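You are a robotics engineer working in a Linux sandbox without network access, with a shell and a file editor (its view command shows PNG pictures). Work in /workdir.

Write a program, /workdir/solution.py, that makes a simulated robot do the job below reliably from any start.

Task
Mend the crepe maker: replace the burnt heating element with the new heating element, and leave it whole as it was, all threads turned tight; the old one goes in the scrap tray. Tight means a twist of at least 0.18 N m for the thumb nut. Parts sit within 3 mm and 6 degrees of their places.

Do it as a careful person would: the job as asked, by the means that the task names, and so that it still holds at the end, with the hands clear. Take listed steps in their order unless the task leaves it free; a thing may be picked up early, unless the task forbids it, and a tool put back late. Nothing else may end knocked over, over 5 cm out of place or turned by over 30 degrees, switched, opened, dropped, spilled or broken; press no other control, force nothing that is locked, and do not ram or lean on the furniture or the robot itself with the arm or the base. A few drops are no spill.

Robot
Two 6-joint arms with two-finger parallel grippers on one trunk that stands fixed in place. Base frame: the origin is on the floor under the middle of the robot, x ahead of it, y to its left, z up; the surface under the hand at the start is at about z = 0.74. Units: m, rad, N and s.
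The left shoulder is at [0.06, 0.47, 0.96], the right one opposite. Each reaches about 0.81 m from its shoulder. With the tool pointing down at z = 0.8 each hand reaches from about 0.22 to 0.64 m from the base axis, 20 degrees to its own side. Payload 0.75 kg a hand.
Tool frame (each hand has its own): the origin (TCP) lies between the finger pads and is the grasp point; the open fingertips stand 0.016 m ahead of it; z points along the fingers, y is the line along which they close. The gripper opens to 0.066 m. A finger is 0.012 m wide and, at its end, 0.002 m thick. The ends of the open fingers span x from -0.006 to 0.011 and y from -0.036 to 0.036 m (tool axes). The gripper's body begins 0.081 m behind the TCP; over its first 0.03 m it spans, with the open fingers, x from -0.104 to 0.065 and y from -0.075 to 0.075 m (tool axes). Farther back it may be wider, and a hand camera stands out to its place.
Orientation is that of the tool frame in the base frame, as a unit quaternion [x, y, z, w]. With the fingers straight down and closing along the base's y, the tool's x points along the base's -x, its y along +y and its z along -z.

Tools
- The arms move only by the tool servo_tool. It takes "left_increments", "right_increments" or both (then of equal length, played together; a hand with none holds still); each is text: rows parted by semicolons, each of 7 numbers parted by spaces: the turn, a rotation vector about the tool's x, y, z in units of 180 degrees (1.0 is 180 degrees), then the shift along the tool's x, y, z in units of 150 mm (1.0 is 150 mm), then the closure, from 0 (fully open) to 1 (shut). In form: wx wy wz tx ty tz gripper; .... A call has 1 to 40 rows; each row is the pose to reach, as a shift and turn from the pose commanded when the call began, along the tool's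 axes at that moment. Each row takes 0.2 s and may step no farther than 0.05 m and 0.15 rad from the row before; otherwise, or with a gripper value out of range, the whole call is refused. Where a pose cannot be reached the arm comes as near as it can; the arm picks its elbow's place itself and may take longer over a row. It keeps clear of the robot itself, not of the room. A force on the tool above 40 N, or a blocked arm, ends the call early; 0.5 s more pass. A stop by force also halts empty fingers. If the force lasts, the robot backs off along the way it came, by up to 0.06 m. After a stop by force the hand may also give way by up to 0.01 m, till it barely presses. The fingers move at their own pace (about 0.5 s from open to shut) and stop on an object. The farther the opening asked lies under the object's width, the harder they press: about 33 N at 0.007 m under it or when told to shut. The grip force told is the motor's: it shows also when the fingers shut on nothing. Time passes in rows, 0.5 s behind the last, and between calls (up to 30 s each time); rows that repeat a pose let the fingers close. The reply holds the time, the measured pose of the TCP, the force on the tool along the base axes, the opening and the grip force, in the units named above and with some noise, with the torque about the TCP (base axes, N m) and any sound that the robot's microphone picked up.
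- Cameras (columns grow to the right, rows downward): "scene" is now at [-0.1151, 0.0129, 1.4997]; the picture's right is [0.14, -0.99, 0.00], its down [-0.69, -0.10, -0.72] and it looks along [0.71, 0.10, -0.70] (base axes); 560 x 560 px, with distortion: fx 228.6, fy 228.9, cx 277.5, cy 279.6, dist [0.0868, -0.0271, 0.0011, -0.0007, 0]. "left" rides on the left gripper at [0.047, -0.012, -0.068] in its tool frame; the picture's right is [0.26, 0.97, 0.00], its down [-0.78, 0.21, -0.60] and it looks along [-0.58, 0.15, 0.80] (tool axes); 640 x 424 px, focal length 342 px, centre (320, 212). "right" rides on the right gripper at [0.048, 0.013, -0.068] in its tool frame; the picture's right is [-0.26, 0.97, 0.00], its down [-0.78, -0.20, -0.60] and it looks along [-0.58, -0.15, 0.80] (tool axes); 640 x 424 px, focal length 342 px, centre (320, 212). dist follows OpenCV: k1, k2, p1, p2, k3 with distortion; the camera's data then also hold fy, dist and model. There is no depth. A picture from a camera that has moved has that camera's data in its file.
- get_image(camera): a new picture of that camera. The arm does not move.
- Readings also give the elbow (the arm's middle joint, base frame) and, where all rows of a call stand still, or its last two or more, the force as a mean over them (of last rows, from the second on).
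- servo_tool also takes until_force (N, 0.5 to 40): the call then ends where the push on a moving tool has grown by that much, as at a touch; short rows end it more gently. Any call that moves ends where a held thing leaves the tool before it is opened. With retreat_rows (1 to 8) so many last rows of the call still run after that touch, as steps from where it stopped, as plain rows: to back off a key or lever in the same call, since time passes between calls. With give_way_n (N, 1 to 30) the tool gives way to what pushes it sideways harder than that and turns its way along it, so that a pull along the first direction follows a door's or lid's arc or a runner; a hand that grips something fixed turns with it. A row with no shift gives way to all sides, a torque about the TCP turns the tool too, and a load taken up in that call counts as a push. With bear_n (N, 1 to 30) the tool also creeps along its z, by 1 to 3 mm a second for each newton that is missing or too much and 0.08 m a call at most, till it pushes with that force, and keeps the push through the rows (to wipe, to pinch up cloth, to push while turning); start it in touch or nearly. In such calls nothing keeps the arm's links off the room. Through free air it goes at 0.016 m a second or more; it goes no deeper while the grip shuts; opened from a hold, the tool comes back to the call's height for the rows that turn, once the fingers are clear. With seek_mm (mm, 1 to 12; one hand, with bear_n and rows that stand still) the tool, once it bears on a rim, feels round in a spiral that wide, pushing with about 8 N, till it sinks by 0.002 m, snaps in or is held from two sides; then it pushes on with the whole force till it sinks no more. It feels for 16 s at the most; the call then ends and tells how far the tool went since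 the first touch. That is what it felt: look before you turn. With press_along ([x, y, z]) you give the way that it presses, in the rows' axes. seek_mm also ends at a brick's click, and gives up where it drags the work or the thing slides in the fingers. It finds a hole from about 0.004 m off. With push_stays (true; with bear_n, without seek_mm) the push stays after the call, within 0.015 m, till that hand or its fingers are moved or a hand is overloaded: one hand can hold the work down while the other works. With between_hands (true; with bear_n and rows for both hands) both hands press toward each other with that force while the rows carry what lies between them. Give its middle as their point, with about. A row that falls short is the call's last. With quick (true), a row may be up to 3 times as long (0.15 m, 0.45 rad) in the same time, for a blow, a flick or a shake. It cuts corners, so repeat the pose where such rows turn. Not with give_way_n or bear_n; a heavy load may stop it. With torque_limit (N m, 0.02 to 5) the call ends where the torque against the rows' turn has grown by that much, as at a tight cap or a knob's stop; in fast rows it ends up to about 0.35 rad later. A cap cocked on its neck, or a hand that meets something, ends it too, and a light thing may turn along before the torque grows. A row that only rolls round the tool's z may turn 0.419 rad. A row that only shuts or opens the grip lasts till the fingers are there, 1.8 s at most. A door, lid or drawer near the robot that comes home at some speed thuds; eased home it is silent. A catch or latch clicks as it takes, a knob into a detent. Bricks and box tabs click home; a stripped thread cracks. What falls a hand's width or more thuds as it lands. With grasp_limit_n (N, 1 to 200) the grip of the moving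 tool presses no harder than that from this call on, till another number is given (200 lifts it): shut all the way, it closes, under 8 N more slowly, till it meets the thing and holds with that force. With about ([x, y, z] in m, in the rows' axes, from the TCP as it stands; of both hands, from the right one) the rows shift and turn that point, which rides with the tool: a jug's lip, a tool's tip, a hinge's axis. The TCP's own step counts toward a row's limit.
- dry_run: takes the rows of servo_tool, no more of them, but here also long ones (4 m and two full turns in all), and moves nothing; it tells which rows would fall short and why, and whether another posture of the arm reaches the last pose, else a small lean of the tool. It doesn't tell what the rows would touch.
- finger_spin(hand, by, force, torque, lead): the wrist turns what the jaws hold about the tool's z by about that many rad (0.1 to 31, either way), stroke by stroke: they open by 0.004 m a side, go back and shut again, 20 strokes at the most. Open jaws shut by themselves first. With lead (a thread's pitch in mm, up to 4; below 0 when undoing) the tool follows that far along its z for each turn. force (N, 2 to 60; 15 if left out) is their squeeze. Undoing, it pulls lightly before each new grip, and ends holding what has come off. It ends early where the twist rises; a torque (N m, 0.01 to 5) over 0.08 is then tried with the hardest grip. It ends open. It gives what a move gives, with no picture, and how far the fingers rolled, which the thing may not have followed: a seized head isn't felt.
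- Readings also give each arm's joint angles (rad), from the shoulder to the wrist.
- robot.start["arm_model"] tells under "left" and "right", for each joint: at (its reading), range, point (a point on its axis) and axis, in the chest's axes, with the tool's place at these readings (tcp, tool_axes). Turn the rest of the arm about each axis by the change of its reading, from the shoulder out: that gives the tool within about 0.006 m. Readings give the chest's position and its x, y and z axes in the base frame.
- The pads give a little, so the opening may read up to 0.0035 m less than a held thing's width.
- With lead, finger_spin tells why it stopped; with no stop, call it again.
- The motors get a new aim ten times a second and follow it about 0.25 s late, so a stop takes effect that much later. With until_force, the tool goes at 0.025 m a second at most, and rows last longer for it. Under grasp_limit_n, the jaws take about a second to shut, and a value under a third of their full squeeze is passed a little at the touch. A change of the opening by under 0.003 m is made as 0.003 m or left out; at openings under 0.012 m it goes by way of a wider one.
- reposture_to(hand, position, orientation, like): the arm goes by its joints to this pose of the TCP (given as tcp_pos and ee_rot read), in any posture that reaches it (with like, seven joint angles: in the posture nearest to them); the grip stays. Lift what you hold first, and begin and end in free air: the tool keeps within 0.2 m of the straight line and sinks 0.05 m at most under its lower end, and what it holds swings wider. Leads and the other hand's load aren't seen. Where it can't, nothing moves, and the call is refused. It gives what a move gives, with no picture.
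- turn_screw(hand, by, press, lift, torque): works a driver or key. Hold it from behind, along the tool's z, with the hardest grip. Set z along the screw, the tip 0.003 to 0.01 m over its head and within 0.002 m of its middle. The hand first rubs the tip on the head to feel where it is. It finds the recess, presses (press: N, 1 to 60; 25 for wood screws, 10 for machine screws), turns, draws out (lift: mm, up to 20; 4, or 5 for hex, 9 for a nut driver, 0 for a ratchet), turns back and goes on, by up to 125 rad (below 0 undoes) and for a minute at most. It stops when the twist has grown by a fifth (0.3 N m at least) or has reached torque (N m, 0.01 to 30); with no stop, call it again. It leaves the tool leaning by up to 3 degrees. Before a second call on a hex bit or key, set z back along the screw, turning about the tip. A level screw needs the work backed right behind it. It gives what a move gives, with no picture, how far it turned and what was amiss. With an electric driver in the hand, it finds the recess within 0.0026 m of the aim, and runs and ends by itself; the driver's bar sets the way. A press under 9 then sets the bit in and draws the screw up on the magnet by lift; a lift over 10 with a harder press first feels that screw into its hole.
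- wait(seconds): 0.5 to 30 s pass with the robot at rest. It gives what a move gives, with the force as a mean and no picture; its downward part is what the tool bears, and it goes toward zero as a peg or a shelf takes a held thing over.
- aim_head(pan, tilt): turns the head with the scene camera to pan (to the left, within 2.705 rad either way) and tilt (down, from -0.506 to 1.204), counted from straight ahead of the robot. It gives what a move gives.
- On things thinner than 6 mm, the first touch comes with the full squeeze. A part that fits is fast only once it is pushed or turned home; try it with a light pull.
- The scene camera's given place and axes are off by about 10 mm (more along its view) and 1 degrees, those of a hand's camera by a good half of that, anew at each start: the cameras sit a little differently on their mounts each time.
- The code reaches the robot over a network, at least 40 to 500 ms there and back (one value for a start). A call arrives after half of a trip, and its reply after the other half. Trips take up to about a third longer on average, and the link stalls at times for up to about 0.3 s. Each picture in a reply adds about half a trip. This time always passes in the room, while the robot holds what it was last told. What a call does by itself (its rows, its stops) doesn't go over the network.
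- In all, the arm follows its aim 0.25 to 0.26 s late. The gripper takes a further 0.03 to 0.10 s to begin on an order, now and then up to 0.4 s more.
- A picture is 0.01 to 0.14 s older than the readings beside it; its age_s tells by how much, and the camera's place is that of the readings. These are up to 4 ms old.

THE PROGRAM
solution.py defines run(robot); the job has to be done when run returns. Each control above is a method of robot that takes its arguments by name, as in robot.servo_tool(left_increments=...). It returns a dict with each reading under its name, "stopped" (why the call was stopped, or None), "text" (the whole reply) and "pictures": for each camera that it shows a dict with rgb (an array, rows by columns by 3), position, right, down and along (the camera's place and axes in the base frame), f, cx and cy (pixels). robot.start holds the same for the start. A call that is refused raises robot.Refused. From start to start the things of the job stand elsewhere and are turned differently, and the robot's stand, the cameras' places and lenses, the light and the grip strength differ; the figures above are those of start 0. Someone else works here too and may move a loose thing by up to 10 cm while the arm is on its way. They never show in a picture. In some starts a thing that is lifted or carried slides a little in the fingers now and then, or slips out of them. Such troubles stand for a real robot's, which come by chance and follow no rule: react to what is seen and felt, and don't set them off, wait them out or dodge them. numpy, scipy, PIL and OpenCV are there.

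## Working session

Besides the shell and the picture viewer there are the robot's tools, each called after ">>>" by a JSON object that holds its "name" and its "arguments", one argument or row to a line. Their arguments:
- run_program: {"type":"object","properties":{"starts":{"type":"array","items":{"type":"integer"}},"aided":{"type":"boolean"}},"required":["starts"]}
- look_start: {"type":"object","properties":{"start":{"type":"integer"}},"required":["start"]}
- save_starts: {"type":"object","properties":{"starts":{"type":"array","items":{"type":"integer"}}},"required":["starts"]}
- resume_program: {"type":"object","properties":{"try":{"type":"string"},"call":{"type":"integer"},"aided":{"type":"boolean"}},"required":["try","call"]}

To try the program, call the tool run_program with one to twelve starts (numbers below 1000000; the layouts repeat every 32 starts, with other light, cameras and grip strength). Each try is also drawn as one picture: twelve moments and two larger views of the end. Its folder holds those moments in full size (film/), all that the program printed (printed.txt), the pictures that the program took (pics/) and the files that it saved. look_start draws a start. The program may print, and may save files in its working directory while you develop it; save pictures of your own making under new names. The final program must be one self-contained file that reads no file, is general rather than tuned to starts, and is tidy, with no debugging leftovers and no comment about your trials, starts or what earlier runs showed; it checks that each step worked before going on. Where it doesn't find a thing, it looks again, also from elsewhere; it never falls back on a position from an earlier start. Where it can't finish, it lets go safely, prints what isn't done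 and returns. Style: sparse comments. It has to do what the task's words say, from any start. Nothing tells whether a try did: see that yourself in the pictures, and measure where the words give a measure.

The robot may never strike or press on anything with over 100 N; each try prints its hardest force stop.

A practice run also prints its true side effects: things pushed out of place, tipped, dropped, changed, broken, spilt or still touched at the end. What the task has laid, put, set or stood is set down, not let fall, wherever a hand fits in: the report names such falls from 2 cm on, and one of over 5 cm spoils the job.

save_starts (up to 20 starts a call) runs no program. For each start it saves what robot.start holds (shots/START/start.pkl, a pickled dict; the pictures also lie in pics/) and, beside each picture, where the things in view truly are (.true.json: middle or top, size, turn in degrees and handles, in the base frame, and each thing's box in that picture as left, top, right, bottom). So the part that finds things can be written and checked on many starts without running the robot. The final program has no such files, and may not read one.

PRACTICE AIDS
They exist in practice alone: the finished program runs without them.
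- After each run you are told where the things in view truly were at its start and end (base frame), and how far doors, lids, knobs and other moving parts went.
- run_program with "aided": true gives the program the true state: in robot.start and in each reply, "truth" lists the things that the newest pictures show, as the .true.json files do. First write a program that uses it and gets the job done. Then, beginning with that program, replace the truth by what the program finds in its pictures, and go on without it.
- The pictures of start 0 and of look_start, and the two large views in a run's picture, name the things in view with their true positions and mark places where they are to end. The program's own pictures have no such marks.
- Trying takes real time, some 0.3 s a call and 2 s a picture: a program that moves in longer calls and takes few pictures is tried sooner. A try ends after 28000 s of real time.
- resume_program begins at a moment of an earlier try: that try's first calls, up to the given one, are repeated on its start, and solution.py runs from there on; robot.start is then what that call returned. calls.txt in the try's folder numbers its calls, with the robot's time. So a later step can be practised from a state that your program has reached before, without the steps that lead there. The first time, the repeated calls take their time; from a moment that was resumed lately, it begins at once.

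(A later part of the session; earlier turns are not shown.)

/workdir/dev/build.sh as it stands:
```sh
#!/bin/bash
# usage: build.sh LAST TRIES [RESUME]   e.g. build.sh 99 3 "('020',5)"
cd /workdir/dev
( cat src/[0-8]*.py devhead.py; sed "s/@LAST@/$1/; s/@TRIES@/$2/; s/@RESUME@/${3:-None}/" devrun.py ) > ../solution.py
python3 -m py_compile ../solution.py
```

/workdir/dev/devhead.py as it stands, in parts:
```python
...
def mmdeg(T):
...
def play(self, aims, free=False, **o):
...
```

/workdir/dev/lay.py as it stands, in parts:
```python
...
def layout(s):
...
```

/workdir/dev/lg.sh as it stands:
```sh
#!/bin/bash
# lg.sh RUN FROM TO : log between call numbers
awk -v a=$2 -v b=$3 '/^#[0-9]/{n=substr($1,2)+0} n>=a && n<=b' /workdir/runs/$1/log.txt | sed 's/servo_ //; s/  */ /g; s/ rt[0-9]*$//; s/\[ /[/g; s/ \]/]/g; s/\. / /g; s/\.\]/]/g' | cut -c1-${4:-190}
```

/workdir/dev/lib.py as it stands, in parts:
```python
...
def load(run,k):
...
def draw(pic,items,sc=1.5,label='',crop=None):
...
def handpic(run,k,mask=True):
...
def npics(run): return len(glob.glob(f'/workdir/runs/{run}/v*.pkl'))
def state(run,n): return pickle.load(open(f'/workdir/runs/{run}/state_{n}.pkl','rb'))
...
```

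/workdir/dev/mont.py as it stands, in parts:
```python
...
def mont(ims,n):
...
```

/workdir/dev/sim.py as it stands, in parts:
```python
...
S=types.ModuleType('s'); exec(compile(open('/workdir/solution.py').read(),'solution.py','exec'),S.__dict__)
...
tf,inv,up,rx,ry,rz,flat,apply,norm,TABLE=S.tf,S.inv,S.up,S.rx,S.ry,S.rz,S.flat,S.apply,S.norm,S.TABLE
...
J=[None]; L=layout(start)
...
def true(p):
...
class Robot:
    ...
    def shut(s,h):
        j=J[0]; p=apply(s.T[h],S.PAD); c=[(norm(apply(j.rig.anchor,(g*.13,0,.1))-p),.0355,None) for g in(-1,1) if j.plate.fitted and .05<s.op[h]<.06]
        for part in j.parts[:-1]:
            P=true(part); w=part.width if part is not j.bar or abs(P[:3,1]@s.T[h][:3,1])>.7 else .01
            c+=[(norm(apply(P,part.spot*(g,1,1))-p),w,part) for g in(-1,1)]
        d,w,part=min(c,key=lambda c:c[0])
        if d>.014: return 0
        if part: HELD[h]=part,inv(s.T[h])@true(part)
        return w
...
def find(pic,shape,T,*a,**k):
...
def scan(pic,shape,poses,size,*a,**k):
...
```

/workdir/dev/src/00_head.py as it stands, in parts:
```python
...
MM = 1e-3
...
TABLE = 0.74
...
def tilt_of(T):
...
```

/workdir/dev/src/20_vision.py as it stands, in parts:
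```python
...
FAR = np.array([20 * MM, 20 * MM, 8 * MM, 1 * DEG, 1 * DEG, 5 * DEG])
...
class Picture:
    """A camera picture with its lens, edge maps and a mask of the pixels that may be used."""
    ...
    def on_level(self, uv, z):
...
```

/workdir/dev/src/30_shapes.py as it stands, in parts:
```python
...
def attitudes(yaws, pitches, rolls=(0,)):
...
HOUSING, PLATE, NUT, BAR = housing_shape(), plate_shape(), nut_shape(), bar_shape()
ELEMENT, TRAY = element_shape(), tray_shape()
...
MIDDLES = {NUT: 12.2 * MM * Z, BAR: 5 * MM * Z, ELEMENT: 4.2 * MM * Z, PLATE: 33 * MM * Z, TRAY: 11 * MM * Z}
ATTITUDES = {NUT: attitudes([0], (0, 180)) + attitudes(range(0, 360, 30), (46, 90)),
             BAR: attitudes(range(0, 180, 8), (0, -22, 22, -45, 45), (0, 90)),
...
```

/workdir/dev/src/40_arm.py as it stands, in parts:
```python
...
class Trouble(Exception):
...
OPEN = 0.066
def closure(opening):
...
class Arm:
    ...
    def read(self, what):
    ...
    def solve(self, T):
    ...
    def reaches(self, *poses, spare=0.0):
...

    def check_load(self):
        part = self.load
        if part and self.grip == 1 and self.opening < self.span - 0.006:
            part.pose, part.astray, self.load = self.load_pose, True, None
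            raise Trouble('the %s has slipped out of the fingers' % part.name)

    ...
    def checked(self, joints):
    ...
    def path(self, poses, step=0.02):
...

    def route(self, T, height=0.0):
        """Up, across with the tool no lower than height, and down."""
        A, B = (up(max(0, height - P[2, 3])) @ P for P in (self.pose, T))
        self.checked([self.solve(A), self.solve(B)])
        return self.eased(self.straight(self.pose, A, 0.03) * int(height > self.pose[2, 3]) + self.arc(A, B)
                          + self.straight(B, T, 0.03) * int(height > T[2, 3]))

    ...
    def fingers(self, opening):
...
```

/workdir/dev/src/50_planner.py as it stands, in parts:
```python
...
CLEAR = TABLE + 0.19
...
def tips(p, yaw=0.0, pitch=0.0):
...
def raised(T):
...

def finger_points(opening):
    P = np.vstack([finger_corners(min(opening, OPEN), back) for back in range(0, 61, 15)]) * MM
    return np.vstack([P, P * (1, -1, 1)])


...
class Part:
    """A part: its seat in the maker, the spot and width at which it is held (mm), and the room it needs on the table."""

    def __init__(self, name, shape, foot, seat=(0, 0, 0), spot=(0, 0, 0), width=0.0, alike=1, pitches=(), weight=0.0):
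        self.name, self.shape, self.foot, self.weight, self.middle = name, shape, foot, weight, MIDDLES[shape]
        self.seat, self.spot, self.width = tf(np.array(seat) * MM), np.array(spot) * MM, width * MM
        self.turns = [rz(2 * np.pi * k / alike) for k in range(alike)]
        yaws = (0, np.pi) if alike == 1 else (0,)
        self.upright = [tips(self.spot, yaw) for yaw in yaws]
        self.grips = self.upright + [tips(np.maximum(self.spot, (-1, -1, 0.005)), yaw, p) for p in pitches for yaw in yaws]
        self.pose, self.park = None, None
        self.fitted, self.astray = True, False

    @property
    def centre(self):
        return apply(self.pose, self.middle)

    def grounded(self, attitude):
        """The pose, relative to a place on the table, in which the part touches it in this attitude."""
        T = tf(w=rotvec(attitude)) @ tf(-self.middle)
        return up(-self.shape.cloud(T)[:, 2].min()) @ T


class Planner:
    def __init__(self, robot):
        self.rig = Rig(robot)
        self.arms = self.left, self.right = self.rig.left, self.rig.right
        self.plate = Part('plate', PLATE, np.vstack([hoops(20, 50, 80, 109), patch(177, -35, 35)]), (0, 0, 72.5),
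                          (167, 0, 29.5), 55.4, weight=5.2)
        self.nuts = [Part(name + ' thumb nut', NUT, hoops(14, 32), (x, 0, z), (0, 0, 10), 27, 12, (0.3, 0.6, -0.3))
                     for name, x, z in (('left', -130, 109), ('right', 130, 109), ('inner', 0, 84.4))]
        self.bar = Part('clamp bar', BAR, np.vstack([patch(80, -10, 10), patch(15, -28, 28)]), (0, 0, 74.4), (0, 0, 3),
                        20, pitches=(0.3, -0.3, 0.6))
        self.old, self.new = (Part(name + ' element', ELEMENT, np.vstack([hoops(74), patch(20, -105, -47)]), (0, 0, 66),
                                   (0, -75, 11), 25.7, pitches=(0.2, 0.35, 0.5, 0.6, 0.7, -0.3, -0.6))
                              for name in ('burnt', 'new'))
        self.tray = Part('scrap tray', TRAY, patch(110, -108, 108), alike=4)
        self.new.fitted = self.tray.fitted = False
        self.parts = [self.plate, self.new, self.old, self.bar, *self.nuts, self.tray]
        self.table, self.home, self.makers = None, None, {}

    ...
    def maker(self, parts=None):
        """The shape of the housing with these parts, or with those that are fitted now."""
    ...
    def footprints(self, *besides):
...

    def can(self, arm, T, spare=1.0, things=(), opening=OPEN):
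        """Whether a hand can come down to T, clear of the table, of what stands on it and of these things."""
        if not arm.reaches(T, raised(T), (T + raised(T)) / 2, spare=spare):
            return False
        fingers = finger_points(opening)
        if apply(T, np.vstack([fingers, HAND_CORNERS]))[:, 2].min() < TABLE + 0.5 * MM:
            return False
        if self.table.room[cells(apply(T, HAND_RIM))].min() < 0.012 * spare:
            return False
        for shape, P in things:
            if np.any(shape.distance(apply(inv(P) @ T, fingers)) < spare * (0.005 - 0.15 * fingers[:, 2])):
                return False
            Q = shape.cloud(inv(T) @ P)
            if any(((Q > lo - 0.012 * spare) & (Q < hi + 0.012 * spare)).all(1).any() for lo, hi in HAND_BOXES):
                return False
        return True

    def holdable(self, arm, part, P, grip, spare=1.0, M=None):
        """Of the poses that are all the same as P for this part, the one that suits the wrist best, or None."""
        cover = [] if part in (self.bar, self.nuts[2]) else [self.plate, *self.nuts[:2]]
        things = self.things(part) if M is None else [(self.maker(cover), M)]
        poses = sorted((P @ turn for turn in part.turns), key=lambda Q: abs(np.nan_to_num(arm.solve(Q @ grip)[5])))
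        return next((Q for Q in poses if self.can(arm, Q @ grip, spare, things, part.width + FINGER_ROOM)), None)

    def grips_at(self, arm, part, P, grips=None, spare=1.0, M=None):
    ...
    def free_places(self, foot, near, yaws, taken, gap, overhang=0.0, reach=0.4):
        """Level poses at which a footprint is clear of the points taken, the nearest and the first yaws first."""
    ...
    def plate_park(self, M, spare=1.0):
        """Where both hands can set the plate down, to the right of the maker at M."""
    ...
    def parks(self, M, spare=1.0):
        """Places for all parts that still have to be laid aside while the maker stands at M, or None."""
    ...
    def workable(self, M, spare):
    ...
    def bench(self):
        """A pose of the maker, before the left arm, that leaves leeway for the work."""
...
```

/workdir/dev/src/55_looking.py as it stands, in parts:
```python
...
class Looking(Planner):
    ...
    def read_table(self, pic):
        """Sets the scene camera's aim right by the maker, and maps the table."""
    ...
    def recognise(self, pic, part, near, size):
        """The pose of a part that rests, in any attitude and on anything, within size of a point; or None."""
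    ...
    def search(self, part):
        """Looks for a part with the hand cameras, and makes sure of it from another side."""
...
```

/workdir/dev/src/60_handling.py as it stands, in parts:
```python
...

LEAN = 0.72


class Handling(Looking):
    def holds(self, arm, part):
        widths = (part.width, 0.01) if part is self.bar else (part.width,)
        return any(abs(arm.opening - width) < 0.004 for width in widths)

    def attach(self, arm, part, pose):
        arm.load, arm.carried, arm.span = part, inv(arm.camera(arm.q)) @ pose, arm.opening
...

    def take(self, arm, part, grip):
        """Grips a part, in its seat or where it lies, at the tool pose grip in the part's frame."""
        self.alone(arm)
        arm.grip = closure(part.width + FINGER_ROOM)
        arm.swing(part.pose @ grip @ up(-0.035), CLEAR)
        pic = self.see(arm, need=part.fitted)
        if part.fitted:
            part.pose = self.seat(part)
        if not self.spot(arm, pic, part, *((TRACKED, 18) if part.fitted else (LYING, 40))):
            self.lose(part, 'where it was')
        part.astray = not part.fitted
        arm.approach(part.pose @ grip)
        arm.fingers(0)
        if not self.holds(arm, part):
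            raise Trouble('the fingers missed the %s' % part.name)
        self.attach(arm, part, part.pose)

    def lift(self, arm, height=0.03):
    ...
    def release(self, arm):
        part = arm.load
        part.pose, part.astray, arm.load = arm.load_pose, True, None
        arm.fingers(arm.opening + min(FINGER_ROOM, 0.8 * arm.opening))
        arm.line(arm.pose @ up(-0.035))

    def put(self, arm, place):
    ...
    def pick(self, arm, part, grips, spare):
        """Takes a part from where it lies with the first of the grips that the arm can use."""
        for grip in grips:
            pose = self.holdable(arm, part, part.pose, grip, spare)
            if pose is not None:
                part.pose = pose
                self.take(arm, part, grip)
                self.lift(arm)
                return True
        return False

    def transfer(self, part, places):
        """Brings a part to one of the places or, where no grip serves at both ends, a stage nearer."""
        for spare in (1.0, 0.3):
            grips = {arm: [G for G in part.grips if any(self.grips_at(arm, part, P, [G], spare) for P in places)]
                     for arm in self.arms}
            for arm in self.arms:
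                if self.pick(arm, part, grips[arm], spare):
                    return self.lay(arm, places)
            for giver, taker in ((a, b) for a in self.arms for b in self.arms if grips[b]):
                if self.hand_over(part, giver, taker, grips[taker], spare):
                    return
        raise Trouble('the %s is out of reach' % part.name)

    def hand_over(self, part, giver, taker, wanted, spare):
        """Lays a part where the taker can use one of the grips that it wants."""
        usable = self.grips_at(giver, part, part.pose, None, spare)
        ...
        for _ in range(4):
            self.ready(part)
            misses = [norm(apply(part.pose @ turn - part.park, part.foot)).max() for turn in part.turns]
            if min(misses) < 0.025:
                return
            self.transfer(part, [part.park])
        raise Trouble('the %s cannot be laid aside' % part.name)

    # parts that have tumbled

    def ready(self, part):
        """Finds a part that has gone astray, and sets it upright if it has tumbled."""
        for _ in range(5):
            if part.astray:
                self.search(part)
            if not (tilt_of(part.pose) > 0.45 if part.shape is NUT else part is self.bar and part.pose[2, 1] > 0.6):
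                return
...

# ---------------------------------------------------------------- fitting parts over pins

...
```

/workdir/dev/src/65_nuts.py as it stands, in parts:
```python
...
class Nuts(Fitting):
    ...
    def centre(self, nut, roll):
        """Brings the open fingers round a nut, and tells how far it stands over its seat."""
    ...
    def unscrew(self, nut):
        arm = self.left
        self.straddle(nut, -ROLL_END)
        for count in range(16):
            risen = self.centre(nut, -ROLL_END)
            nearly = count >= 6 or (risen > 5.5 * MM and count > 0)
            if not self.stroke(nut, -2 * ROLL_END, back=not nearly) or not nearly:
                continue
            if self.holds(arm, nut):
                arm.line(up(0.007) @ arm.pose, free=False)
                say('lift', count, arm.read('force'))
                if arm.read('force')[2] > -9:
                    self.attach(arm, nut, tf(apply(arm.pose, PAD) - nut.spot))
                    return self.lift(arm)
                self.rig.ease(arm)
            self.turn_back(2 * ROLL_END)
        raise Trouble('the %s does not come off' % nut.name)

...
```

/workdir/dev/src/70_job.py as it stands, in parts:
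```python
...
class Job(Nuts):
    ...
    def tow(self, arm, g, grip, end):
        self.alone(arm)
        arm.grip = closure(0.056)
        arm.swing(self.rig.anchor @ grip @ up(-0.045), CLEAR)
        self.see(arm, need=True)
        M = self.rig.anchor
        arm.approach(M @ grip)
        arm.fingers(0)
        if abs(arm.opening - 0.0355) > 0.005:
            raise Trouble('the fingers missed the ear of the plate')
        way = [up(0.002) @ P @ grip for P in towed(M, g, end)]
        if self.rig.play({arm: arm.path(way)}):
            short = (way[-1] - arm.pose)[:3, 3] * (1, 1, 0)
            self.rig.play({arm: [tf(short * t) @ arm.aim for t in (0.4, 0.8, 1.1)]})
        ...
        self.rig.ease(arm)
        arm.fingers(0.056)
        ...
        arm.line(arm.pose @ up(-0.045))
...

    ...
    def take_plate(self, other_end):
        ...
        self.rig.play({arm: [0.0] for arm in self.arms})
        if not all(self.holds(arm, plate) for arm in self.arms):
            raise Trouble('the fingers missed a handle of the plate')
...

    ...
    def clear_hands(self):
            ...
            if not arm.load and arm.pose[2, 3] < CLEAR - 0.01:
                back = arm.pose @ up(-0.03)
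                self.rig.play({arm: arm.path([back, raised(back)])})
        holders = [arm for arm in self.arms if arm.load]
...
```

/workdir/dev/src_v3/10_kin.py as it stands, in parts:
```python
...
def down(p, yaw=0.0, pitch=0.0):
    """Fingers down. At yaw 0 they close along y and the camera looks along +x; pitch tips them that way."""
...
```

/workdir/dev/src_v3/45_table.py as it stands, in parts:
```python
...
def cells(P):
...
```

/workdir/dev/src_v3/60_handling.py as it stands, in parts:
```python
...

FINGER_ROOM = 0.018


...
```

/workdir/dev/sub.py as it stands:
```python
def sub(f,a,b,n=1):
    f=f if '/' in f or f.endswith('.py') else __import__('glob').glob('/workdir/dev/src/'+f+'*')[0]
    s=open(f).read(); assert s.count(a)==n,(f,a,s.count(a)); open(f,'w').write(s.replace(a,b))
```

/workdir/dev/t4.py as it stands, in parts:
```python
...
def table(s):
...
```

```bash
cd /workdir/dev; cat > /tmp/e.py <<'E'
from sub import sub
import re
# arm: raising only as far as the arm reaches
sub('40','''    def route(self, T, height=0.0):
        """Up, across with the tool no lower than height, and down."""
        A, B = (up(max(0, height - P[2, 3])) @ P for P in (self.pose, T))
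        self.checked([self.solve(A), self.solve(B)])
''','''    def above(self, T, height):
        """The pose T raised to a height, or as far as the arm reaches."""
        poses = (up(share * max(0, height - T[2, 3])) @ T for share in (1, 0.85, 0.7, 0.5, 0.25))
        return next((P for P in poses if self.reaches(P, spare=-0.3)), T)

    def route(self, T, height=0.0):
        """Up, across with the tool no lower than height, and down."""
        A, B = self.above(self.pose, height), self.above(T, height)
        self.checked([self.solve(A), self.solve(B)])
''')
sub('40','''    def check_load(self):''','''    def holds(self, width):
        return abs(self.opening - width) < 0.0045

    def check_load(self):''')
sub('50','''    """A part: its seat in the maker, the spot and width at which it is held (mm), and the room it needs on the table."""

    def __init__(self, name, shape, foot, seat=(0, 0, 0), spot=(0, 0, 0), width=0.0, alike=1, pitches=(), weight=0.0):
        self.name, self.shape, self.foot, self.weight, self.middle = name, shape, foot, weight, MIDDLES[shape]
        self.seat, self.spot, self.width = tf(np.array(seat) * MM), np.array(spot) * MM, width * MM
        self.turns = [rz(2 * np.pi * k / alike) for k in range(alike)]
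        yaws = (0, np.pi) if alike == 1 else (0,)
        self.upright = [tips(self.spot, yaw) for yaw in yaws]
        self.grips = self.upright + [tips(np.maximum(self.spot, (-1, -1, 0.005)), yaw, p) for p in pitches for yaw in yaws]
''','''    """A part: the room it needs on the table, its seat in the maker, the spot where it is held and its size there (mm)."""

    def __init__(self, name, shape, foot, seat=(0, 0, 0), spot=(0, 0, 0), size=(0, 0, 0), alike=1, pitches=(), weight=0.0):
        self.name, self.shape, self.foot, self.weight, self.middle = name, shape, foot, weight, MIDDLES[shape]
        self.seat, self.spot, self.size = tf(np.array(seat) * MM), np.array(spot) * MM, np.array(size) * MM
        self.width, self.heart = self.size[1], np.maximum(self.spot, (-1, -1, 0.005))
        self.turns = [rz(2 * np.pi * k / alike) for k in range(alike)]
        yaws = (0, np.pi) if alike == 1 else (0,)
        self.upright = [tips(self.spot, yaw) for yaw in yaws]
        self.grips = self.upright + [tips(self.heart, yaw, pitch) for pitch in pitches for yaw in yaws]
''')
sub('50','''    def grounded(self, attitude):''','''    def span(self, grip):
        """Its width between the fingers."""
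        return self.size[np.abs(grip[:3, 1]).argmax()]

    def rest(self, pose):
        """The attitude in which it comes to rest from a pose."""
        return max(RESTS[self.shape], key=lambda A: A[2, :3] @ pose[2, :3])

    def tumbled(self, pose):
        return self.rest(pose)[2, 2] < 0.9

    def variants(self, pose):
        """A pose; for a round part, those that are the same to it and have the y axis level."""
        if self.shape is not NUT:
            return [pose]
        yaws = np.arange(12) * np.pi / 6 if abs(pose[2, 2]) > 0.94 else [np.arctan2(pose[1, 2], pose[0, 2])]
        return [flat(*apply(pose, self.middle), yaw) @ ry(tilt_of(pose)) @ tf(-self.middle) for yaw in yaws]

    def grounded(self, attitude):''')
sub('50',"(167, 0, 29.5), 55.4, weight=5.2)","(167, 0, 29.5), (19.5, 55.4, 20.4), weight=5.2)")
sub('50','''(x, 0, z), (0, 0, 10), 27, 12, (0.3, 0.6, -0.3))
''','''(x, 0, z), (0, 0, 10), (27, 27, 18), 12, (0.3, 0.6, -0.3))
''')
sub('50',"20, pitches=(0.3, -0.3, 0.6))","(160, 20, 10), pitches=(0.3, -0.3, 0.6))")
sub('50',"(0, -75, 11), 25.7, pitches","(0, -75, 11), (39.8, 25.7, 24), pitches")
sub('50',"if not arm.reaches(T, raised(T), (T + raised(T)) / 2, spare=spare):","if not arm.reaches(T, raised(T), raised(T @ up(-0.035)), (T + raised(T)) / 2, spare=spare):")
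sub('50',"opening=OPEN):\n        \"\"\"Whether","opening=OPEN):\n        \"\"\"Whether")
sub('50',"things, part.width + FINGER_ROOM)), None)","things, opening_for(part.span(grip), spare))), None)")
sub('50','''def finger_points(opening):''','''def opening_for(width, spare=1.0):
    return width + min(0.008 + 0.01 * min(spare, 1), 0.8 * width)


def finger_points(opening):''')
sub('50',"FINGER_ROOM = 0.018\n","")
sub('30','''ATTITUDES = {NUT''','''RESTS = {NUT: attitudes([0], (0, 46, 90, 180)), BAR: attitudes([0], [0], (0, 90)), ELEMENT: attitudes([0], [0])}
ATTITUDES = {NUT''')

sub('60','''    def holds(self, arm, part):
        widths = (part.width, 0.01) if part is self.bar else (part.width,)
        return any(abs(arm.opening - width) < 0.004 for width in widths)

''','')
sub('60','''    def take(self, arm, part, grip):''','''    def take(self, arm, part, grip, spare=1.0):''')
sub('60',"arm.grip = closure(part.width + FINGER_ROOM)","arm.grip = closure(opening_for(max(part.span(grip), 0.018), spare))")
sub('60','''        if not self.holds(arm, part):
            raise Trouble('the fingers missed the %s' % part.name)''','''        if not arm.holds(part.span(grip)):
            raise Trouble('the fingers missed the %s' % part.name)''')
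sub('60',"arm.fingers(arm.opening + min(FINGER_ROOM, 0.8 * arm.opening))","arm.fingers(opening_for(arm.opening))")
sub('60','''                self.take(arm, part, grip)
                self.lift(arm)
                return True''','''                self.take(arm, part, grip, 2 * spare)
                self.lift(arm)
                return True''')
sub('60','''                    return
        raise Trouble('the %s is out of reach' % part.name)

    def hand_over''','''                    return
        self.resettle(part, self.pinches(part))

    def hand_over''')
s=open('src/60_handling.py').read()
a=s.index('    # parts that have tumbled'); b=s.index('# ---------------------------------------------------------------- fitting parts')
s=s[:a]+'''    # parts that have fallen

    def ready(self, part):
        """Finds a part that has gone astray, and sets it upright if it has tumbled."""
        for _ in range(6):
            if part.astray:
                self.search(part)
            if not part.tumbled(part.pose):
                return
            self.resettle(part, self.turnings(part, part.pose), self.pinches(part))
        raise Trouble('the %s cannot be set upright' % part.name)

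    def turnings(self, part, pose):
        """Ways to turn a tumbled part a stage toward upright: its pose, the grip, and the attitude to let it go in."""
        if part is self.bar:
            return [(pose, tf(part.middle) @ rx(-np.pi / 2) @ tips((0, 0, 0), yaw, pitch), rx(0.84))
                    for pitch in (0, 0.3, -0.3, 0.6) for yaw in (0, np.pi)]
        tilt = tilt_of(pose)
        excess = tilt - np.pi / 2 * (tilt > 2)
        leans = [(a, b) for a in LEANS for b in LEANS if -0.1 < excess - a - b < 0.33]
        return [(P, tf(part.middle) @ ry(-tilt) @ T @ up(0.003 * (tilt < 2)), ry(tilt - before - after))
                for before, after in sorted(leans, key=lambda ab: abs(excess - sum(ab))) for P in part.variants(pose)
                for T in (tips((0, 0, 0), 0, -before), tips((0, 0, 0), np.pi, before))]

    def pinches(self, part):
        """Ways to get a part out of a tight place, from any side, and to set it down the same way up."""
        frames = [(P, flat(*apply(P, part.heart), np.arctan2(-x, y)) @ rx(np.arcsin(z)))
                  for P in part.variants(part.pose) for x, y, z in P[:3, :3].T[part.size < 0.05] if abs(z) < 0.55]
        return [(P, inv(P) @ frame @ rx(roll) @ tips((0, 0, 0), yaw, pitch) @ up(0.0025), part.rest(P))
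                for roll in (0, 0.3, -0.3) for pitch in (0, 0.35, -0.35, 0.7, -0.7, 1.0)
                for P, frame in frames for yaw in (0, np.pi)]

    def handy(self, part, pose):
        """Whether a part that lies at this pose can be taken on from there."""
        if not part.tumbled(pose):
            return any(self.grips_at(arm, part, pose) for arm in self.arms)
        return any(self.can(arm, P @ grip, 0.9, self.things(part), opening_for(part.span(grip)))
                   for P, grip, _ in self.turnings(part, pose)[:24] for arm in self.arms)

    def resettle(self, part, *choices):
        """Takes a part in the first of the ways that will do, and sets it down in the open."""
        things, yaws = self.things(part), np.arange(12) * np.pi / 6
        places = list(self.free_places(part.foot, part.centre[:2], yaws, self.footprints(part), 0.02, -0.02, 0.35))[::23]
        for ways, spare, arm in ((w, s, a) for s in (0.7, 0.25) for w in choices for a in self.arms):
            for pose, grip, attitude in ways:
                span, held, rest = part.span(grip), part.grounded(attitude), part.grounded(part.rest(attitude))
                if not self.can(arm, pose @ grip, spare, things, opening_for(max(span, 0.018), spare)):
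                    continue
                for P in places:
                    if self.can(arm, up(MM) @ P @ held @ grip, spare + 0.2, things, opening_for(span)) and self.handy(part, P @ rest):
                        part.pose = pose
                        self.take(arm, part, grip, spare)
                        self.lift(arm)
                        return self.put(arm, up(MM) @ P @ held)
        raise Trouble('the %s is out of reach' % part.name)


'''+s[b:]
s=s.replace('LEAN = 0.72\n','LEANS = (0.4, 0.55, 0.72, 0.1)\n')
open('src/60_handling.py','w').write(s)
sub('65',"self.holds(arm, nut)","arm.holds(nut.width)",2)
sub('70',"if abs(arm.opening - 0.0355) > 0.005:","if not arm.holds(0.0355):")
sub('70',"self.holds(arm, plate)","arm.holds(plate.width)")
sub('70','''                back = arm.pose @ up(-0.03)
                self.rig.play({arm: arm.path([back, raised(back)])})''','''                back = arm.pose @ up(-0.03 * arm.reaches(arm.pose @ up(-0.03)))
                self.rig.play({arm: arm.path([back, arm.above(back, CLEAR)])})''')
sub('sim.py',"w=part.width if part is not j.bar or abs(P[:3,1]@s.T[h][:3,1])>.7 else .01","w=part.span(inv(P)@s.T[h])")
E
python3 - < /tmp/e.py; grep -n FINGER_ROOM src/*; ./build.sh 99 6; time (seq 0 31 | xargs -P2 -I{} python3 sim.py {} 0.25 2>&1 | grep -v '^end' | sed 's/(call [0-9]*)//' | uniq -c | cut -c1-200 | head -120)
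```

```text
      1 0 left out: [] 931 s [542] [195] 5 drops cpu 10
      1 1 left out: [] 923 s [562] [204] 8 drops cpu 11
      4 3 !! lay the new element ready: the new element is out of reach 
      1 3 left out: ['new element'] 177 s [87] [25] 2 drops cpu 3
      1 2 left out: [] 917 s [561] [197] 1 drops cpu 8
      1 4 left out: [] 988 s [606] [210] 5 drops cpu 12
      1 5 left out: [] 983 s [596] [212] 4 drops cpu 9
      1 6 left out: [] 1067 s [655] [226] 3 drops cpu 10
      1 7 left out: [] 977 s [600] [206] 3 drops cpu 13
      1 9 left out: [] 942 s [555] [197] 2 drops cpu 8
      1 8 left out: [] 1138 s [624] [216] 3 drops cpu 13
      5 10 !! take the right thumb nut off: the right thumb nut is out of reach 
      1 10 left out: ['new element', 'left thumb nut', 'right thumb nut'] 294 s [134] [43] 1 drops cpu 4
      1 11 left out: [] 1133 s [675] [228] 7 drops cpu 10
      1 12 left out: [] 1161 s [675] [238] 8 drops cpu 11
      1 13 left out: [] 1054 s [625] [222] 3 drops cpu 14
      1 14 left out: [] 856 s [500] [181] 4 drops cpu 10
      1 15 left out: [] 1002 s [616] [211] 3 drops cpu 10
      1 16 left out: [] 1038 s [618] [216] 4 drops cpu 12
      1 18 left out: [] 822 s [474] [173] 1 drops cpu 7
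      1 17 left out: [] 968 s [594] [203] 5 drops cpu 10
      1 19 left out: [] 781 s [475] [171] 0 drops cpu 8
      1 20 left out: [] 1171 s [683] [238] 8 drops cpu 14
      1 21 left out: [] 992 s [612] [211] 3 drops cpu 10
      5 22 !! screw the right thumb nut tight: the right thumb nut is out of reach 
      1 22 left out: ['right thumb nut'] 861 s [533] [187] 6 drops cpu 8
      4 23 !! lay the new element ready: the new element is out of reach 
      1 23 left out: ['new element'] 152 s [66] [20] 2 drops cpu 4
      1 25 left out: [] 855 s [519] [183] 5 drops cpu 8
      1 24 left out: [] 1023 s [613] [211] 7 drops cpu 12
      1 27 left out: [] 1053 s [617] [220] 7 drops cpu 9
      1 26 left out: [] 1159 s [690] [233] 6 drops cpu 15
      1 28 left out: [] 1045 s [633] [220] 4 drops cpu 10
      1 29 left out: [] 1083 s [663] [230] 6 drops cpu 11
      1 31 left out: [] 843 s [507] [179] 1 drops cpu 9
      1 30 left out: [] 905 s [538] [192] 5 drops cpu 12
real	2m46.493s
user	5m20.321s
sys	0m3.830s
```

```bash
cd /workdir/dev; cat > /tmp/post1.py <<'E'
j=J[0]
from collections import Counter
part=next(p for p in W if p.name==DROPS[-1])
things,ways=j.things(part),j.pinches(part)
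def why(arm,T,spare,opening):
    if not arm.reaches(T,S.raised(T),S.raised(T@up(-.035)),(T+S.raised(T))/2,spare=spare): return 'reach'
    if not j.can(arm,T,spare,(),opening): return 'room' if j.table.room[S.cells(apply(T,S.HAND_RIM))].min()<.012*spare else 'table'
    for k,t in enumerate(things):
        if not j.can(arm,T,spare,[t],opening): return 'thing%d'%k
    return 'OK'
print(start,part.name,np.round(apply(inv(j.rig.anchor),part.centre)*1e3),S.mmdeg(inv(j.rig.anchor)@part.pose),S.mmdeg(j.rig.anchor),Counter(why(j.left,P@G,.25,S.opening_for(part.span(G),.25)) for P,G,_ in ways))
E
for s in 3 10 22 23; do POST=/tmp/post1.py python3 sim.py $s 0.25 2>&1 | grep Counter; done; cd /workdir/runs; python3 - <<'E'
import pickle,glob
d=pickle.load(open('015_start62/v001.pkl','rb'))
import json
for s in (3,10,22):
  for t in json.load(open(f'/workdir/shots/{s}/pics/000_scene.true.json')) if 1 else []:
    print(s, {k:t[k] for k in t if k in('name','centre','size','foot_top_z')}) if isinstance(t,dict) else print(t)
E
```

```text
3 new element [-153.  107.    4.] [-153.5  107.    -0.5    0.     0.   148.1] [378.4 235.7 740.   -0.   -0.  -99.8] Counter({'reach': 31, 'room': 23, 'table': 11, 'thing0': 7})
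10 right thumb nut [-137.  135.   14.] [-140.9  123.6   13.7  -56.3   76.6   56.3] [ 374.6  221.6  740.    -0.    -0.  -101.6] Counter({'thing0': 27, 'reach': 23, 'table': 13, 'room': 9})
22 right thumb nut [-13. 138.  14.] [ -7.8 127.1  13.7 -87.1  55.8  87.1] [ 362.7  236.   740.    -0.    -0.  -100.1] Counter({'thing0': 34, 'reach': 23, 'table': 13, 'room': 2})
23 new element [ 12. 131.  64.] [ 11.7 130.8  59.5   0.    0.  -85.9] [421. 274. 740.  -0.  -0. -96.] Counter({'thing0': 33, 'reach': 31, 'room': 8})
time_s
things
time_s
things
time_s
things
```

```bash
cd /workdir/runs; for x in "32 55 90" "34 295 330" "35 548 575" "39 120 150" "44 74 100" "48 272 295" "53 95 126"; do set -- $x; echo "== $1"; ../dev/lg.sh 015_start$1 $2 $3 130 | grep -E 'pic |!!|found|seek|sought' | tr '\n' ';' | cut -c1-900; echo; done
```

```text
== 32
#60 pic 19 right;** !! lay the new element ready: the new element has slipped out of the fingers (call 61);

== 34
#299 pic 105 left;** !! screw the inner thumb nut tight: the inner thumb nut has slipped out of the fingers (call 300);#305 pic 106 left;#307 pic 107 left;#309 pic 108 left;#311 pic 109 left;#313 pic 110 left;#315 pic 111 left;#317 pic 112 left;#319 pic 113 left;#321 pic 114 left;#323 pic 115 left;#325 pic 116 left;#327 pic 117 left;** !! screw the inner thumb nut tight: the inner thumb nut cannot be found (call 327);

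== 35
#552 pic 192 left;** !! lay the burnt element in the scrap tray: the burnt element has slipped out of the fingers (call 553);#560 pic 193 right;#562 pic 194 right;#564 pic 195 right;#570 pic 196 right;#572 pic 197 right;

== 39
#122 pic 33 left;#126 pic 34 left;** !! lay the new element ready: the new element has slipped out of the fingers (call 127);

== 44
#75 pic 25 left;#79 pic 26 left;** !! lay the new element ready: the new element has slipped out of the fingers (call 80);

== 48
#272 pic 91 left;#277 pic 92 left;** !! put the clamp bar back: the clamp bar has slipped out of the fingers (call 278);#282 pic 93 left;#284 pic 94 left;#286 pic 95 left;#288 pic 96 left;#290 pic 97 left;#292 pic 98 left;** !! put the clamp bar back: the clamp bar cannot be brought to its place (call 292);

== 53
#95 pic 33 left;#97 pic 34 left;** !! take the left thumb nut off: the left thumb nut has slipped out of the fingers (call 101);#106 pic 35 left;#108 pic 36 left;#110 pic 37 left;#112 pic 38 left;#114 pic 39 left;#116 pic 40 left;#118 pic 41 left;#120 pic 42 left;#122 pic 43 left;#124 pic 44 left;** !! take the left thumb nut off: the left thumb nut cannot be found (call 124);
```

```bash
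cd /workdir/dev; python3 vm.py 015_start34 4 0.6 106 107 108 109 110 111 112 113 015_start48/93 94 95 96 97 98 015_start53/35 36 37 38 39 40; cat /workdir/runs/015_start39/printed.txt | tail -5 | cut -c1-300; ls /workdir/runs/015_start39 | grep -v '^v'
```

```text
!! lay the new element ready: the new element is not where it lay (call 102)
!! lay the new element ready: the new element has slipped out of the fingers (call 127)
calls.txt
film
film.png
log.txt
moves.pkl
pics
printed.txt
solution.py
state_1.pkl
state_2.pkl
```

View /workdir/pics/a.png

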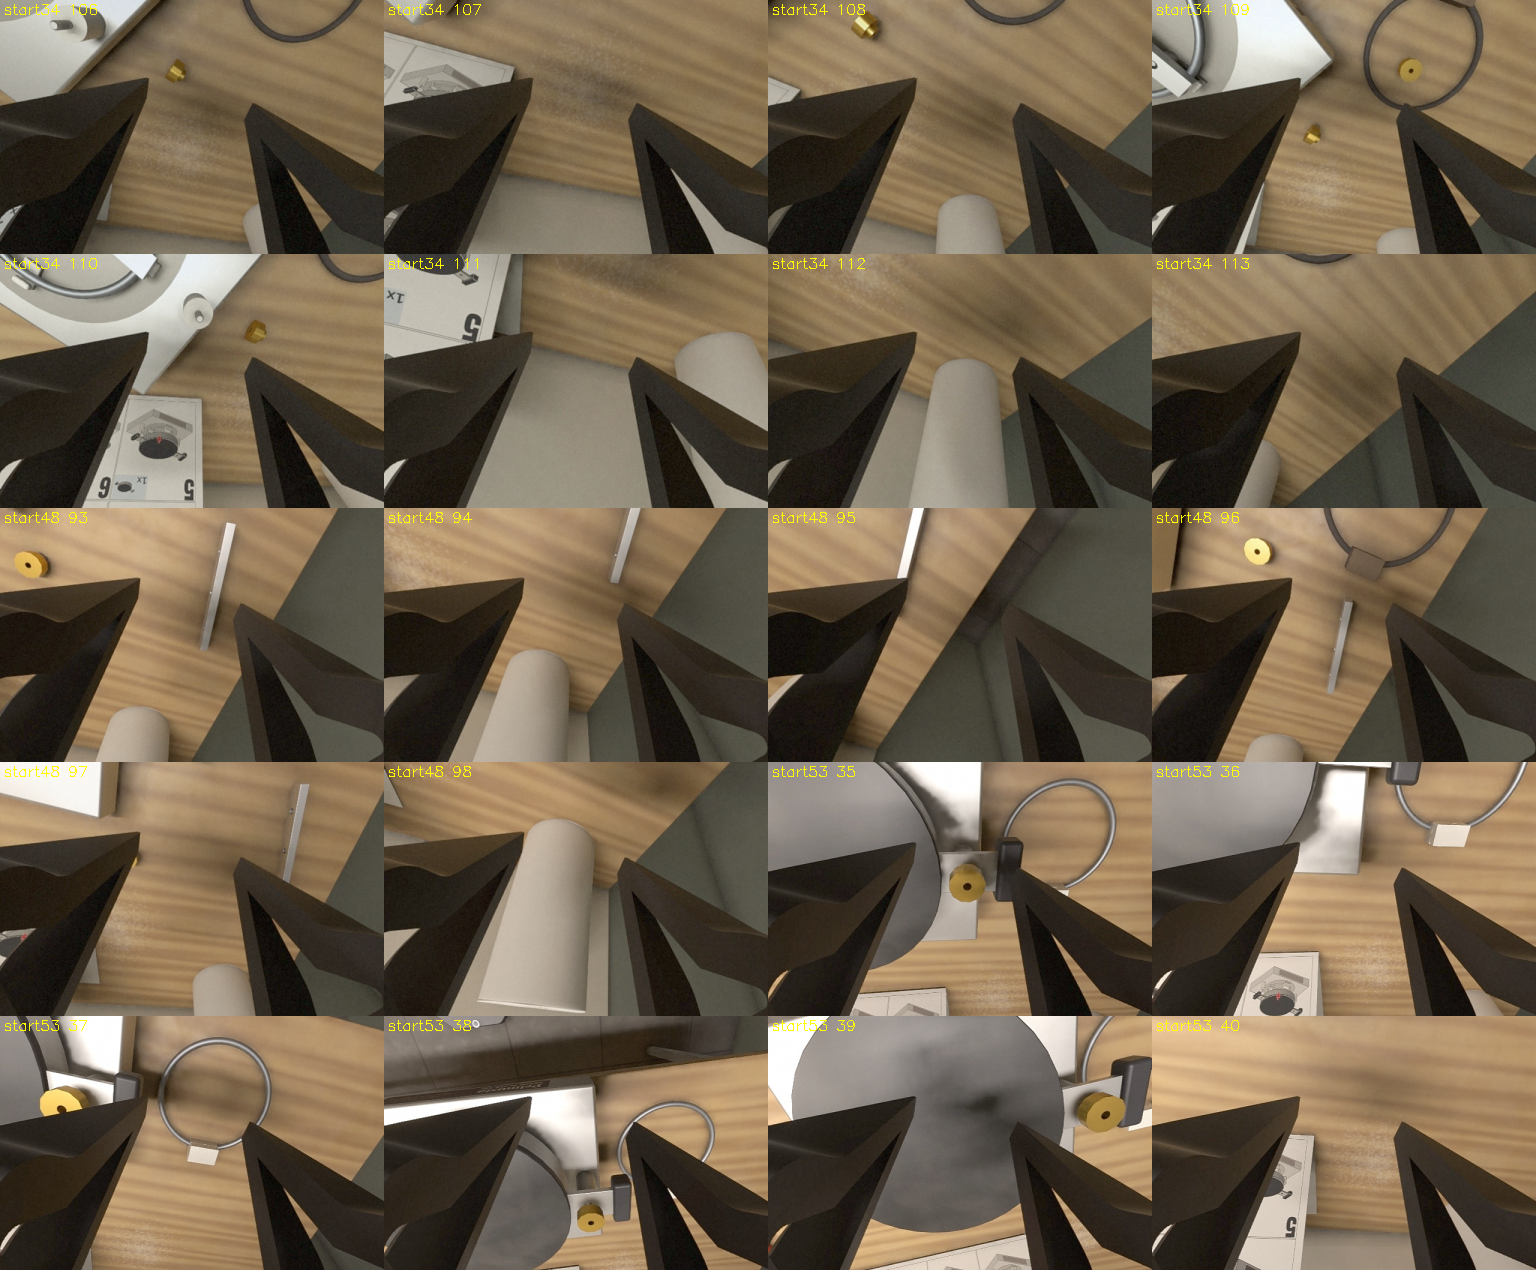

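```bash
cd /workdir/dev; cat > t12.py <<'E'
from lib import *
import lib, builtins
class R: start=pickle.load(open('/workdir/shots/0/start.pkl','rb'))
def jobat(run,n,pic):
    job=Job(R); st=state(run,n); job.rig.anchor=pic.d['anchor']
    for p in job.parts:
        o=st['parts'].get(p.name,{}); p.pose=o.get('pose'); p.fitted=o.get('fitted',p.fitted)
    return job
def test(run,n,k,name,size=0.13,verbose=True):
    pic=handpic(run,k); job=jobat(run,n,pic); part=next(p for p in job.parts if name in p.name); part.fitted=False
    near=pic.on_level(np.array([320,212-85.]),TABLE)
    if verbose: lib.log=lambda *a:print('   ',*a)
    t=time.time(); P=job.recognise(pic,part,near,size)
    print(run,k,name,None if P is None else (np.round(apply(P,part.middle)*1e3),round(np.degrees(tilt_of(P)))),'%.1fs'%(time.time()-t))
    return draw(pic,[] if P is None else [(part.shape,inv(pic.pose)@P,(0,0,255))],0.8,'%s %d'%(run,k))
if __name__=='__main__':
    print(state('015_start34',11)['parts'].keys(), state('015_start34',11)['parts']['clamp bar'].keys())
    ims=[test('015_start34',11,k,'inner') for k in (106,108,109,110)]+[test('015_start48',10,k,'bar') for k in (93,96,97,94)]+[test('015_start53',3,k,'left') for k in (35,37,38,39)]
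    cv2.imwrite('/workdir/pics/a.png',mont(ims,3))
E
python3 t12.py 2>&1 | cut -c1-150
```

```text
dict_keys(['plate', 'new element', 'burnt element', 'clamp bar', 'left thumb nut', 'right thumb nut', 'inner thumb nut', 'scrap tray']) dict_keys(['na
    seek inner thumb nut 0.90 66 shown 1.00 gap 15.7 [572. 462. 770.] tilt 91
    seek inner thumb nut 0.93 62 shown 1.00 gap -1.8 [576. 462. 752.] tilt 90
015_start34 106 inner (array([576., 462., 752.]), 90) 3.9s
    seek inner thumb nut 0.75 64 shown 1.00 gap -10.9 [573. 464. 743.] tilt 51
015_start34 108 inner (array([573., 464., 743.]), 51) 4.0s
    seek inner thumb nut 0.98 54 shown 1.00 gap -3.1 [575. 463. 751.] tilt 91
015_start34 109 inner (array([575., 463., 751.]), 91) 3.6s
    seek inner thumb nut 0.91 61 shown 1.00 gap -1.4 [572. 464. 752.] tilt 91
015_start34 110 inner (array([572., 464., 752.]), 91) 3.3s
    seek clamp bar 1.00 262 shown 1.00 gap 1.2 [574. 546. 755.] tilt 102
015_start48 93 bar (array([574., 546., 755.]), 102) 6.1s
    seek clamp bar 0.92 189 shown 1.00 gap 5.2 [569. 544. 758.] tilt 98
015_start48 96 bar (array([569., 544., 758.]), 98) 6.1s
    seek clamp bar 0.85 163 shown 0.78 gap -6.4 [571. 549. 746.] tilt 96
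015_start48 97 bar (array([571., 549., 746.]), 96) 5.9s
    seek clamp bar 0.80 94 shown 1.00 gap 57.3 [803. 560. 835.] tilt 90
    seek clamp bar 0.79 91 shown 1.00 gap 56.3 [744. 540. 861.] tilt 90
    seek clamp bar 0.62 153 shown 0.89 gap 78.1 [804. 467. 860.] tilt 90
    seek clamp bar 0.65 134 shown 1.00 gap 113.9 [804. 467. 866.] tilt 90
    seek clamp bar 0.61 151 shown 0.79 gap 58.6 [802. 467. 863.] tilt 90
    seek clamp bar 0.75 81 shown 1.00 gap 34.1 [782. 553. 839.] tilt 91
    seek clamp bar 0.78 67 shown 1.00 gap 8.7 [809. 562. 813.] tilt 90
015_start48 94 bar (array([809., 562., 813.]), 90) 6.1s
    seek left thumb nut 0.99 104 shown 0.95 gap -1.5 [455. 356. 867.] tilt 0
015_start53 35 left (array([455., 356., 867.]), 0) 3.3s
    seek left thumb nut 0.73 44 shown 0.81 gap 28.8 [400. 478. 783.] tilt 89
    seek left thumb nut 0.64 58 shown 0.98 gap 16.3 [419. 429. 815.] tilt 92
    seek left thumb nut 0.67 46 shown 0.97 gap -5.4 [401. 485. 748.] tilt 91
015_start53 37 left (array([401., 485., 748.]), 91) 3.6s
    seek left thumb nut 0.97 64 shown 0.80 gap -1.1 [455. 356. 866.] tilt 0
015_start53 38 left (array([455., 356., 866.]), 0) 3.4s
    seek left thumb nut 0.97 85 shown 0.71 gap -1.8 [455. 356. 868.] tilt 0
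015_start53 39 left (array([455., 356., 868.]), 0) 3.5s
```

```bash
cd /workdir/dev; cat > t13.py <<'E'
from t12 import *
from lay import layout
job=Job(R); shape=job.maker()
poses = [tf((0.55, 0, TABLE)) @ A for A in attitudes(range(-175, 0, 7), [0])]
def go(pic,s,label):
    L=layout(s%32)['crepe maker housing']; M=flat(*L['centre'][:2],TABLE,np.radians(L['yaw']))
    t=time.time(); guesses = scan(pic, shape, poses, (0.25, 0.6), 5)
    fit = max((find(pic, shape, T, FAR) for T in guesses), key=lambda f: f.share * f.count)
    print(label,'%.2f %d'%(fit.share,fit.count),mmdeg(inv(M)@pic.pose@fit.T),'%.1fs'%(time.time()-t))
for run in sorted(glob.glob('/workdir/runs/015_*')):
    run=os.path.basename(run); k=next(k for k in range(1,20) if load(run,k)['cam']=='scene')
    go(Picture(load(run,k)['pic']),int(run.split('start')[1]),run)
for s in range(32): go(Picture(pickle.load(open(f'/workdir/shots/{s}/start.pkl','rb'))['pictures']['scene']),s,s)
E
python3 t13.py
```

```text
015_start32 0.92 275 [ 17.2  11.9 -22.1   0.   -0.6  -1.7] 1.5s
015_start34 0.94 264 [ -8.6 -14.8   1.6  -0.3   0.6   1.1] 1.5s
015_start35 0.92 332 [13.3 -7.4  5.4  0.2 -0.8  0.4] 1.6s
015_start39 0.84 232 [-13.2  13.4  -3.4   0.7   0.5  -0.6] 1.5s
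015_start41 0.95 268 [ -0.7  10.1 -13.2   0.2  -0.8   0.3] 1.4s
015_start44 0.92 298 [-21.9  12.6   1.6   0.5   0.3   0.5] 1.4s
015_start45 0.94 311 [-17.3  -8.8 -12.3   0.1   0.5  -0.2] 1.4s
015_start48 0.84 258 [-7.1 19.4 18.   0.8  0.9 -0.6] 1.5s
015_start50 0.88 280 [-18.    2.1   9.4   0.9  -0.   -0.3] 1.4s
015_start53 0.84 275 [-10.4   1.7  13.2   0.9  -0.2   0.3] 1.6s
015_start58 0.92 289 [ 8.7  1.6 -4.5  0.3  0.   0.2] 1.4s
015_start62 0.92 273 [-12.    7.7   1.4   0.3   0.5  -1.9] 1.4s
0 0.93 293 [-13.9  -3.2  13.8   0.6   0.2  -0.5] 1.5s
1 0.88 326 [ 1.7 -4.   5.2  0.5  0.2  0.4] 1.5s
2 0.92 264 [27.7  5.3 -6.5  0.3 -1.3 -0.7] 1.4s
3 0.87 329 [-2.7  6.1  7.2  0.1  0.1  0.7] 1.6s
4 0.88 251 [ 0.3  2.1 -6.9  0.3 -0.3 -1.1] 1.4s
5 0.92 264 [24.3 -7.1  0.1  0.3 -0.2 -0.5] 1.4s
6 0.92 319 [-8.6  6.8 10.3  0.8  0.   0.7] 1.4s
7 0.85 249 [-13.1   4.5  -0.1   0.6   0.   -0.6] 1.5s
8 0.90 333 [ 1.6 11.1 15.   1.2  0.2 -0.7] 1.6s
9 0.93 289 [-1.6 -2.3  7.   0.4  0.8 -0.1] 1.4s
10 0.93 289 [-7.8 21.1  4.7  0.6 -0.1  0.3] 1.4s
11 0.86 265 [  3.5 -32.9  -7.2  -0.3   0.3   0.8] 1.5s
12 0.86 262 [ 9.7 11.1 -5.4  0.7 -0.1 -2.2] 1.4s
13 0.88 308 [ -0.4 -10.2  -2.2  -0.4  -0.6   1.4] 1.5s
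14 0.86 275 [ 2.  -1.5  4.7  1.1  0.3 -0.2] 1.4s
15 0.83 305 [ 9.2  3.6  3.1  0.8  1.2 -1.8] 1.6s
16 0.88 324 [-19.4  -5.2   4.5   0.2  -0.    1.5] 1.6s
17 0.93 286 [13.4  5.4 13.4  0.7 -0.2 -0.1] 1.5s
18 0.81 284 [22.6 -4.1 -3.5  0.4 -0.2 -0.6] 1.5s
19 0.92 291 [-24.5  -0.2   0.8   0.6   0.5   0.3] 1.5s
20 0.89 347 [ 4.4 -1.3 -2.   0.9 -0.1 -0.5] 1.6s
21 0.90 266 [-15.1   4.3   5.2   0.2   0.2  -0.4] 1.4s
22 0.90 270 [-10.7  14.4   9.6   0.6   0.4   0.8] 1.5s
23 0.89 274 [ 6.  -1.9 12.8  0.6  0.6 -0.6] 1.5s
24 0.93 307 [-5.9 -8.8 -1.7  0.3 -0.   0.8] 1.5s
25 0.87 267 [-8.3  8.1 15.   0.7  0.6  0.1] 1.4s
26 0.91 302 [  1.5 -15.4  16.9   0.5  -0.3   0.6] 1.4s
27 0.86 283 [18.8  9.9  9.3  0.7 -0.1 -0. ] 1.5s
28 0.91 308 [ 12.  -14.3 -10.2   0.2  -0.   -0.3] 1.5s
29 0.96 312 [ -4.6 -24.   12.7  -0.5   0.2   0.6] 1.5s
30 0.90 292 [ 8.7  1.4 -9.9  0.4 -0.4 -1.4] 1.5s
31 0.93 239 [-6.8 -4.4 -4.6 -0.3 -0.1 -0.9] 1.4s
```

```bash
cd /workdir/dev; ./lg.sh 015_start50 10 40 170 | grep -vE 'servo|^#.*(left|right)=' | head -50; cat > t14.py <<'E'
from t12 import *
run='015_start50'; st=state(run,1); job=Job(R)
for p in job.parts:
    o=st['parts'][p.name]; p.pose=o['pose']; p.fitted=o['fitted']
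ks=[k for k in range(1,npics(run)+1) if load(run,k)['cam']=='scene']; print(ks)
for k in ks[1:]:
    d=load(run,k); job.rig.anchor=d['anchor']; pic=Picture(d['pic']); job.table=job.read_table(pic)
    M=job.rig.anchor; print(mmdeg(M),job.table.low,job.table.high,mmdeg(job.tray.pose),mmdeg(job.table.tray),mmdeg(job.new.pose))
    for spare in (1,.8,.7,.4): P=job.plate_park(M,spare); print(spare,P is not None and mmdeg(P), job.parks(M,spare) is not None, job.workable(M,spare))
    b=job.bench(); print('bench',b is not None and mmdeg(b))
im=np.clip(job.table.room*2000,0,255).astype(np.uint8)[::-1,::-1]
cv2.imwrite('/workdir/pics/a.png',np.vstack([cv2.resize(pic.rgb[...,::-1],(880,880)),cv2.cvtColor(cv2.resize(im,None,fx=2,fy=2),8)[:,:880]]))
E
python3 t14.py
```

```text
#10 pic 4 right
mount 1.00 [6 5.2 -8.5 -0.7 0 -0.3]
#13 pic 5 scene
scene maker 0.95 242 [468.1 239.8 750.6 0.9 -0.5 -57.2]
table: maker 0.94 237 [-0.2 -0.3 11 1 0.2 0.2]
#15 pic 6 left
maker 0.99 617 84 [15.6 0.2 -0 -0 -0 0.3] [0 0 -0 0 -0 -0]
#17 pic 7 left
maker 0.99 386 84 [0.1 0.7 0 -0 -0 0.5] [-0.1 0.1 0.3 0.1 -0.1 0]
#19 pic 8 left
maker 0.97 441 12 [1.2 0.8 -0 -0 -0 0.1] [-0.2 0.2 -0.6 0 0 -0]
table: maker 0.93 241 [-18.1 -6.7 6.9 0.9 0.1 -0.8]
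table [0.245 -0.65] [1.095 0.76] [array([450., -385., 740., 0., 0., 75]), array([480 , -110 , 740 , 0 , 0 , -3.7])]
STATE 1 call 19 rt 93
slide [478.7 226.5 740 -0 -0 -56.3] [370 220 740 0 0 -90]
#21 pic 9 left
maker 0.90 445 12 [-1.6 -1.6 -0 -0 -0 0.1] [0.3 0.1 -0.4 0.3 -0.1 0.2]
** tow 1 11 [-4 -8 4] [16.4, 0.7, -0.1]
#31 pic 10 left
maker 0.98 497 84 [3.6 11 -0.3 0 -0 -6] [0.3 0.2 -0.5 0.1 -0.1 0]
slide [378.3 225.6 739.7 -0 -0 -91] [370 220 740 0 0 -90]
#33 pic 11 scene
table: maker 0.95 260 [-14.5 -10.2 11.7 0 0.5 -0.2]
table [0.245 -0.655] [1.095 0.755] []
** !! draw the maker within reach: there is no room to lay the parts aside (call 33)
slide [378.3 225.6 739.7 -0 -0 -91] [370 220 740 0 0 -90]
#35 pic 12 scene
table: maker 0.94 260 [-14.6 -9.9 11.4 0.1 0.5 -0.2]
table [0.245 -0.655] [1.095 0.755] []
** !! draw the maker within reach: there is no room to lay the parts aside (call 35)
[5, 11, 12]
[378.3 225.6 739.7  -0.   -0.  -91. ] [ 0.245 -0.655] [1.095 0.755] [ 480.  -110.   740.     0.     0.    -3.7] [ 475.  -115.   740.     0.     0.    -3.6] [ 450. -385.  740.    0.    0.   75.]
1 False False False
0.8 False False False
0.7 False False False
0.4 False False False
bench [370. 220. 740.   0.   0. -90.]
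[378.3 225.6 739.7  -0.   -0.  -91. ] [ 0.245 -0.655] [1.095 0.755] [ 480.  -110.   740.     0.     0.    -3.7] [ 475.  -115.   740.     0.     0.    -3.6] [ 450. -385.  740.    0.    0.   75.]
1 False False False
0.8 False False False
0.7 False False False
0.4 False False False
bench [370. 220. 740.   0.   0. -90.]
```

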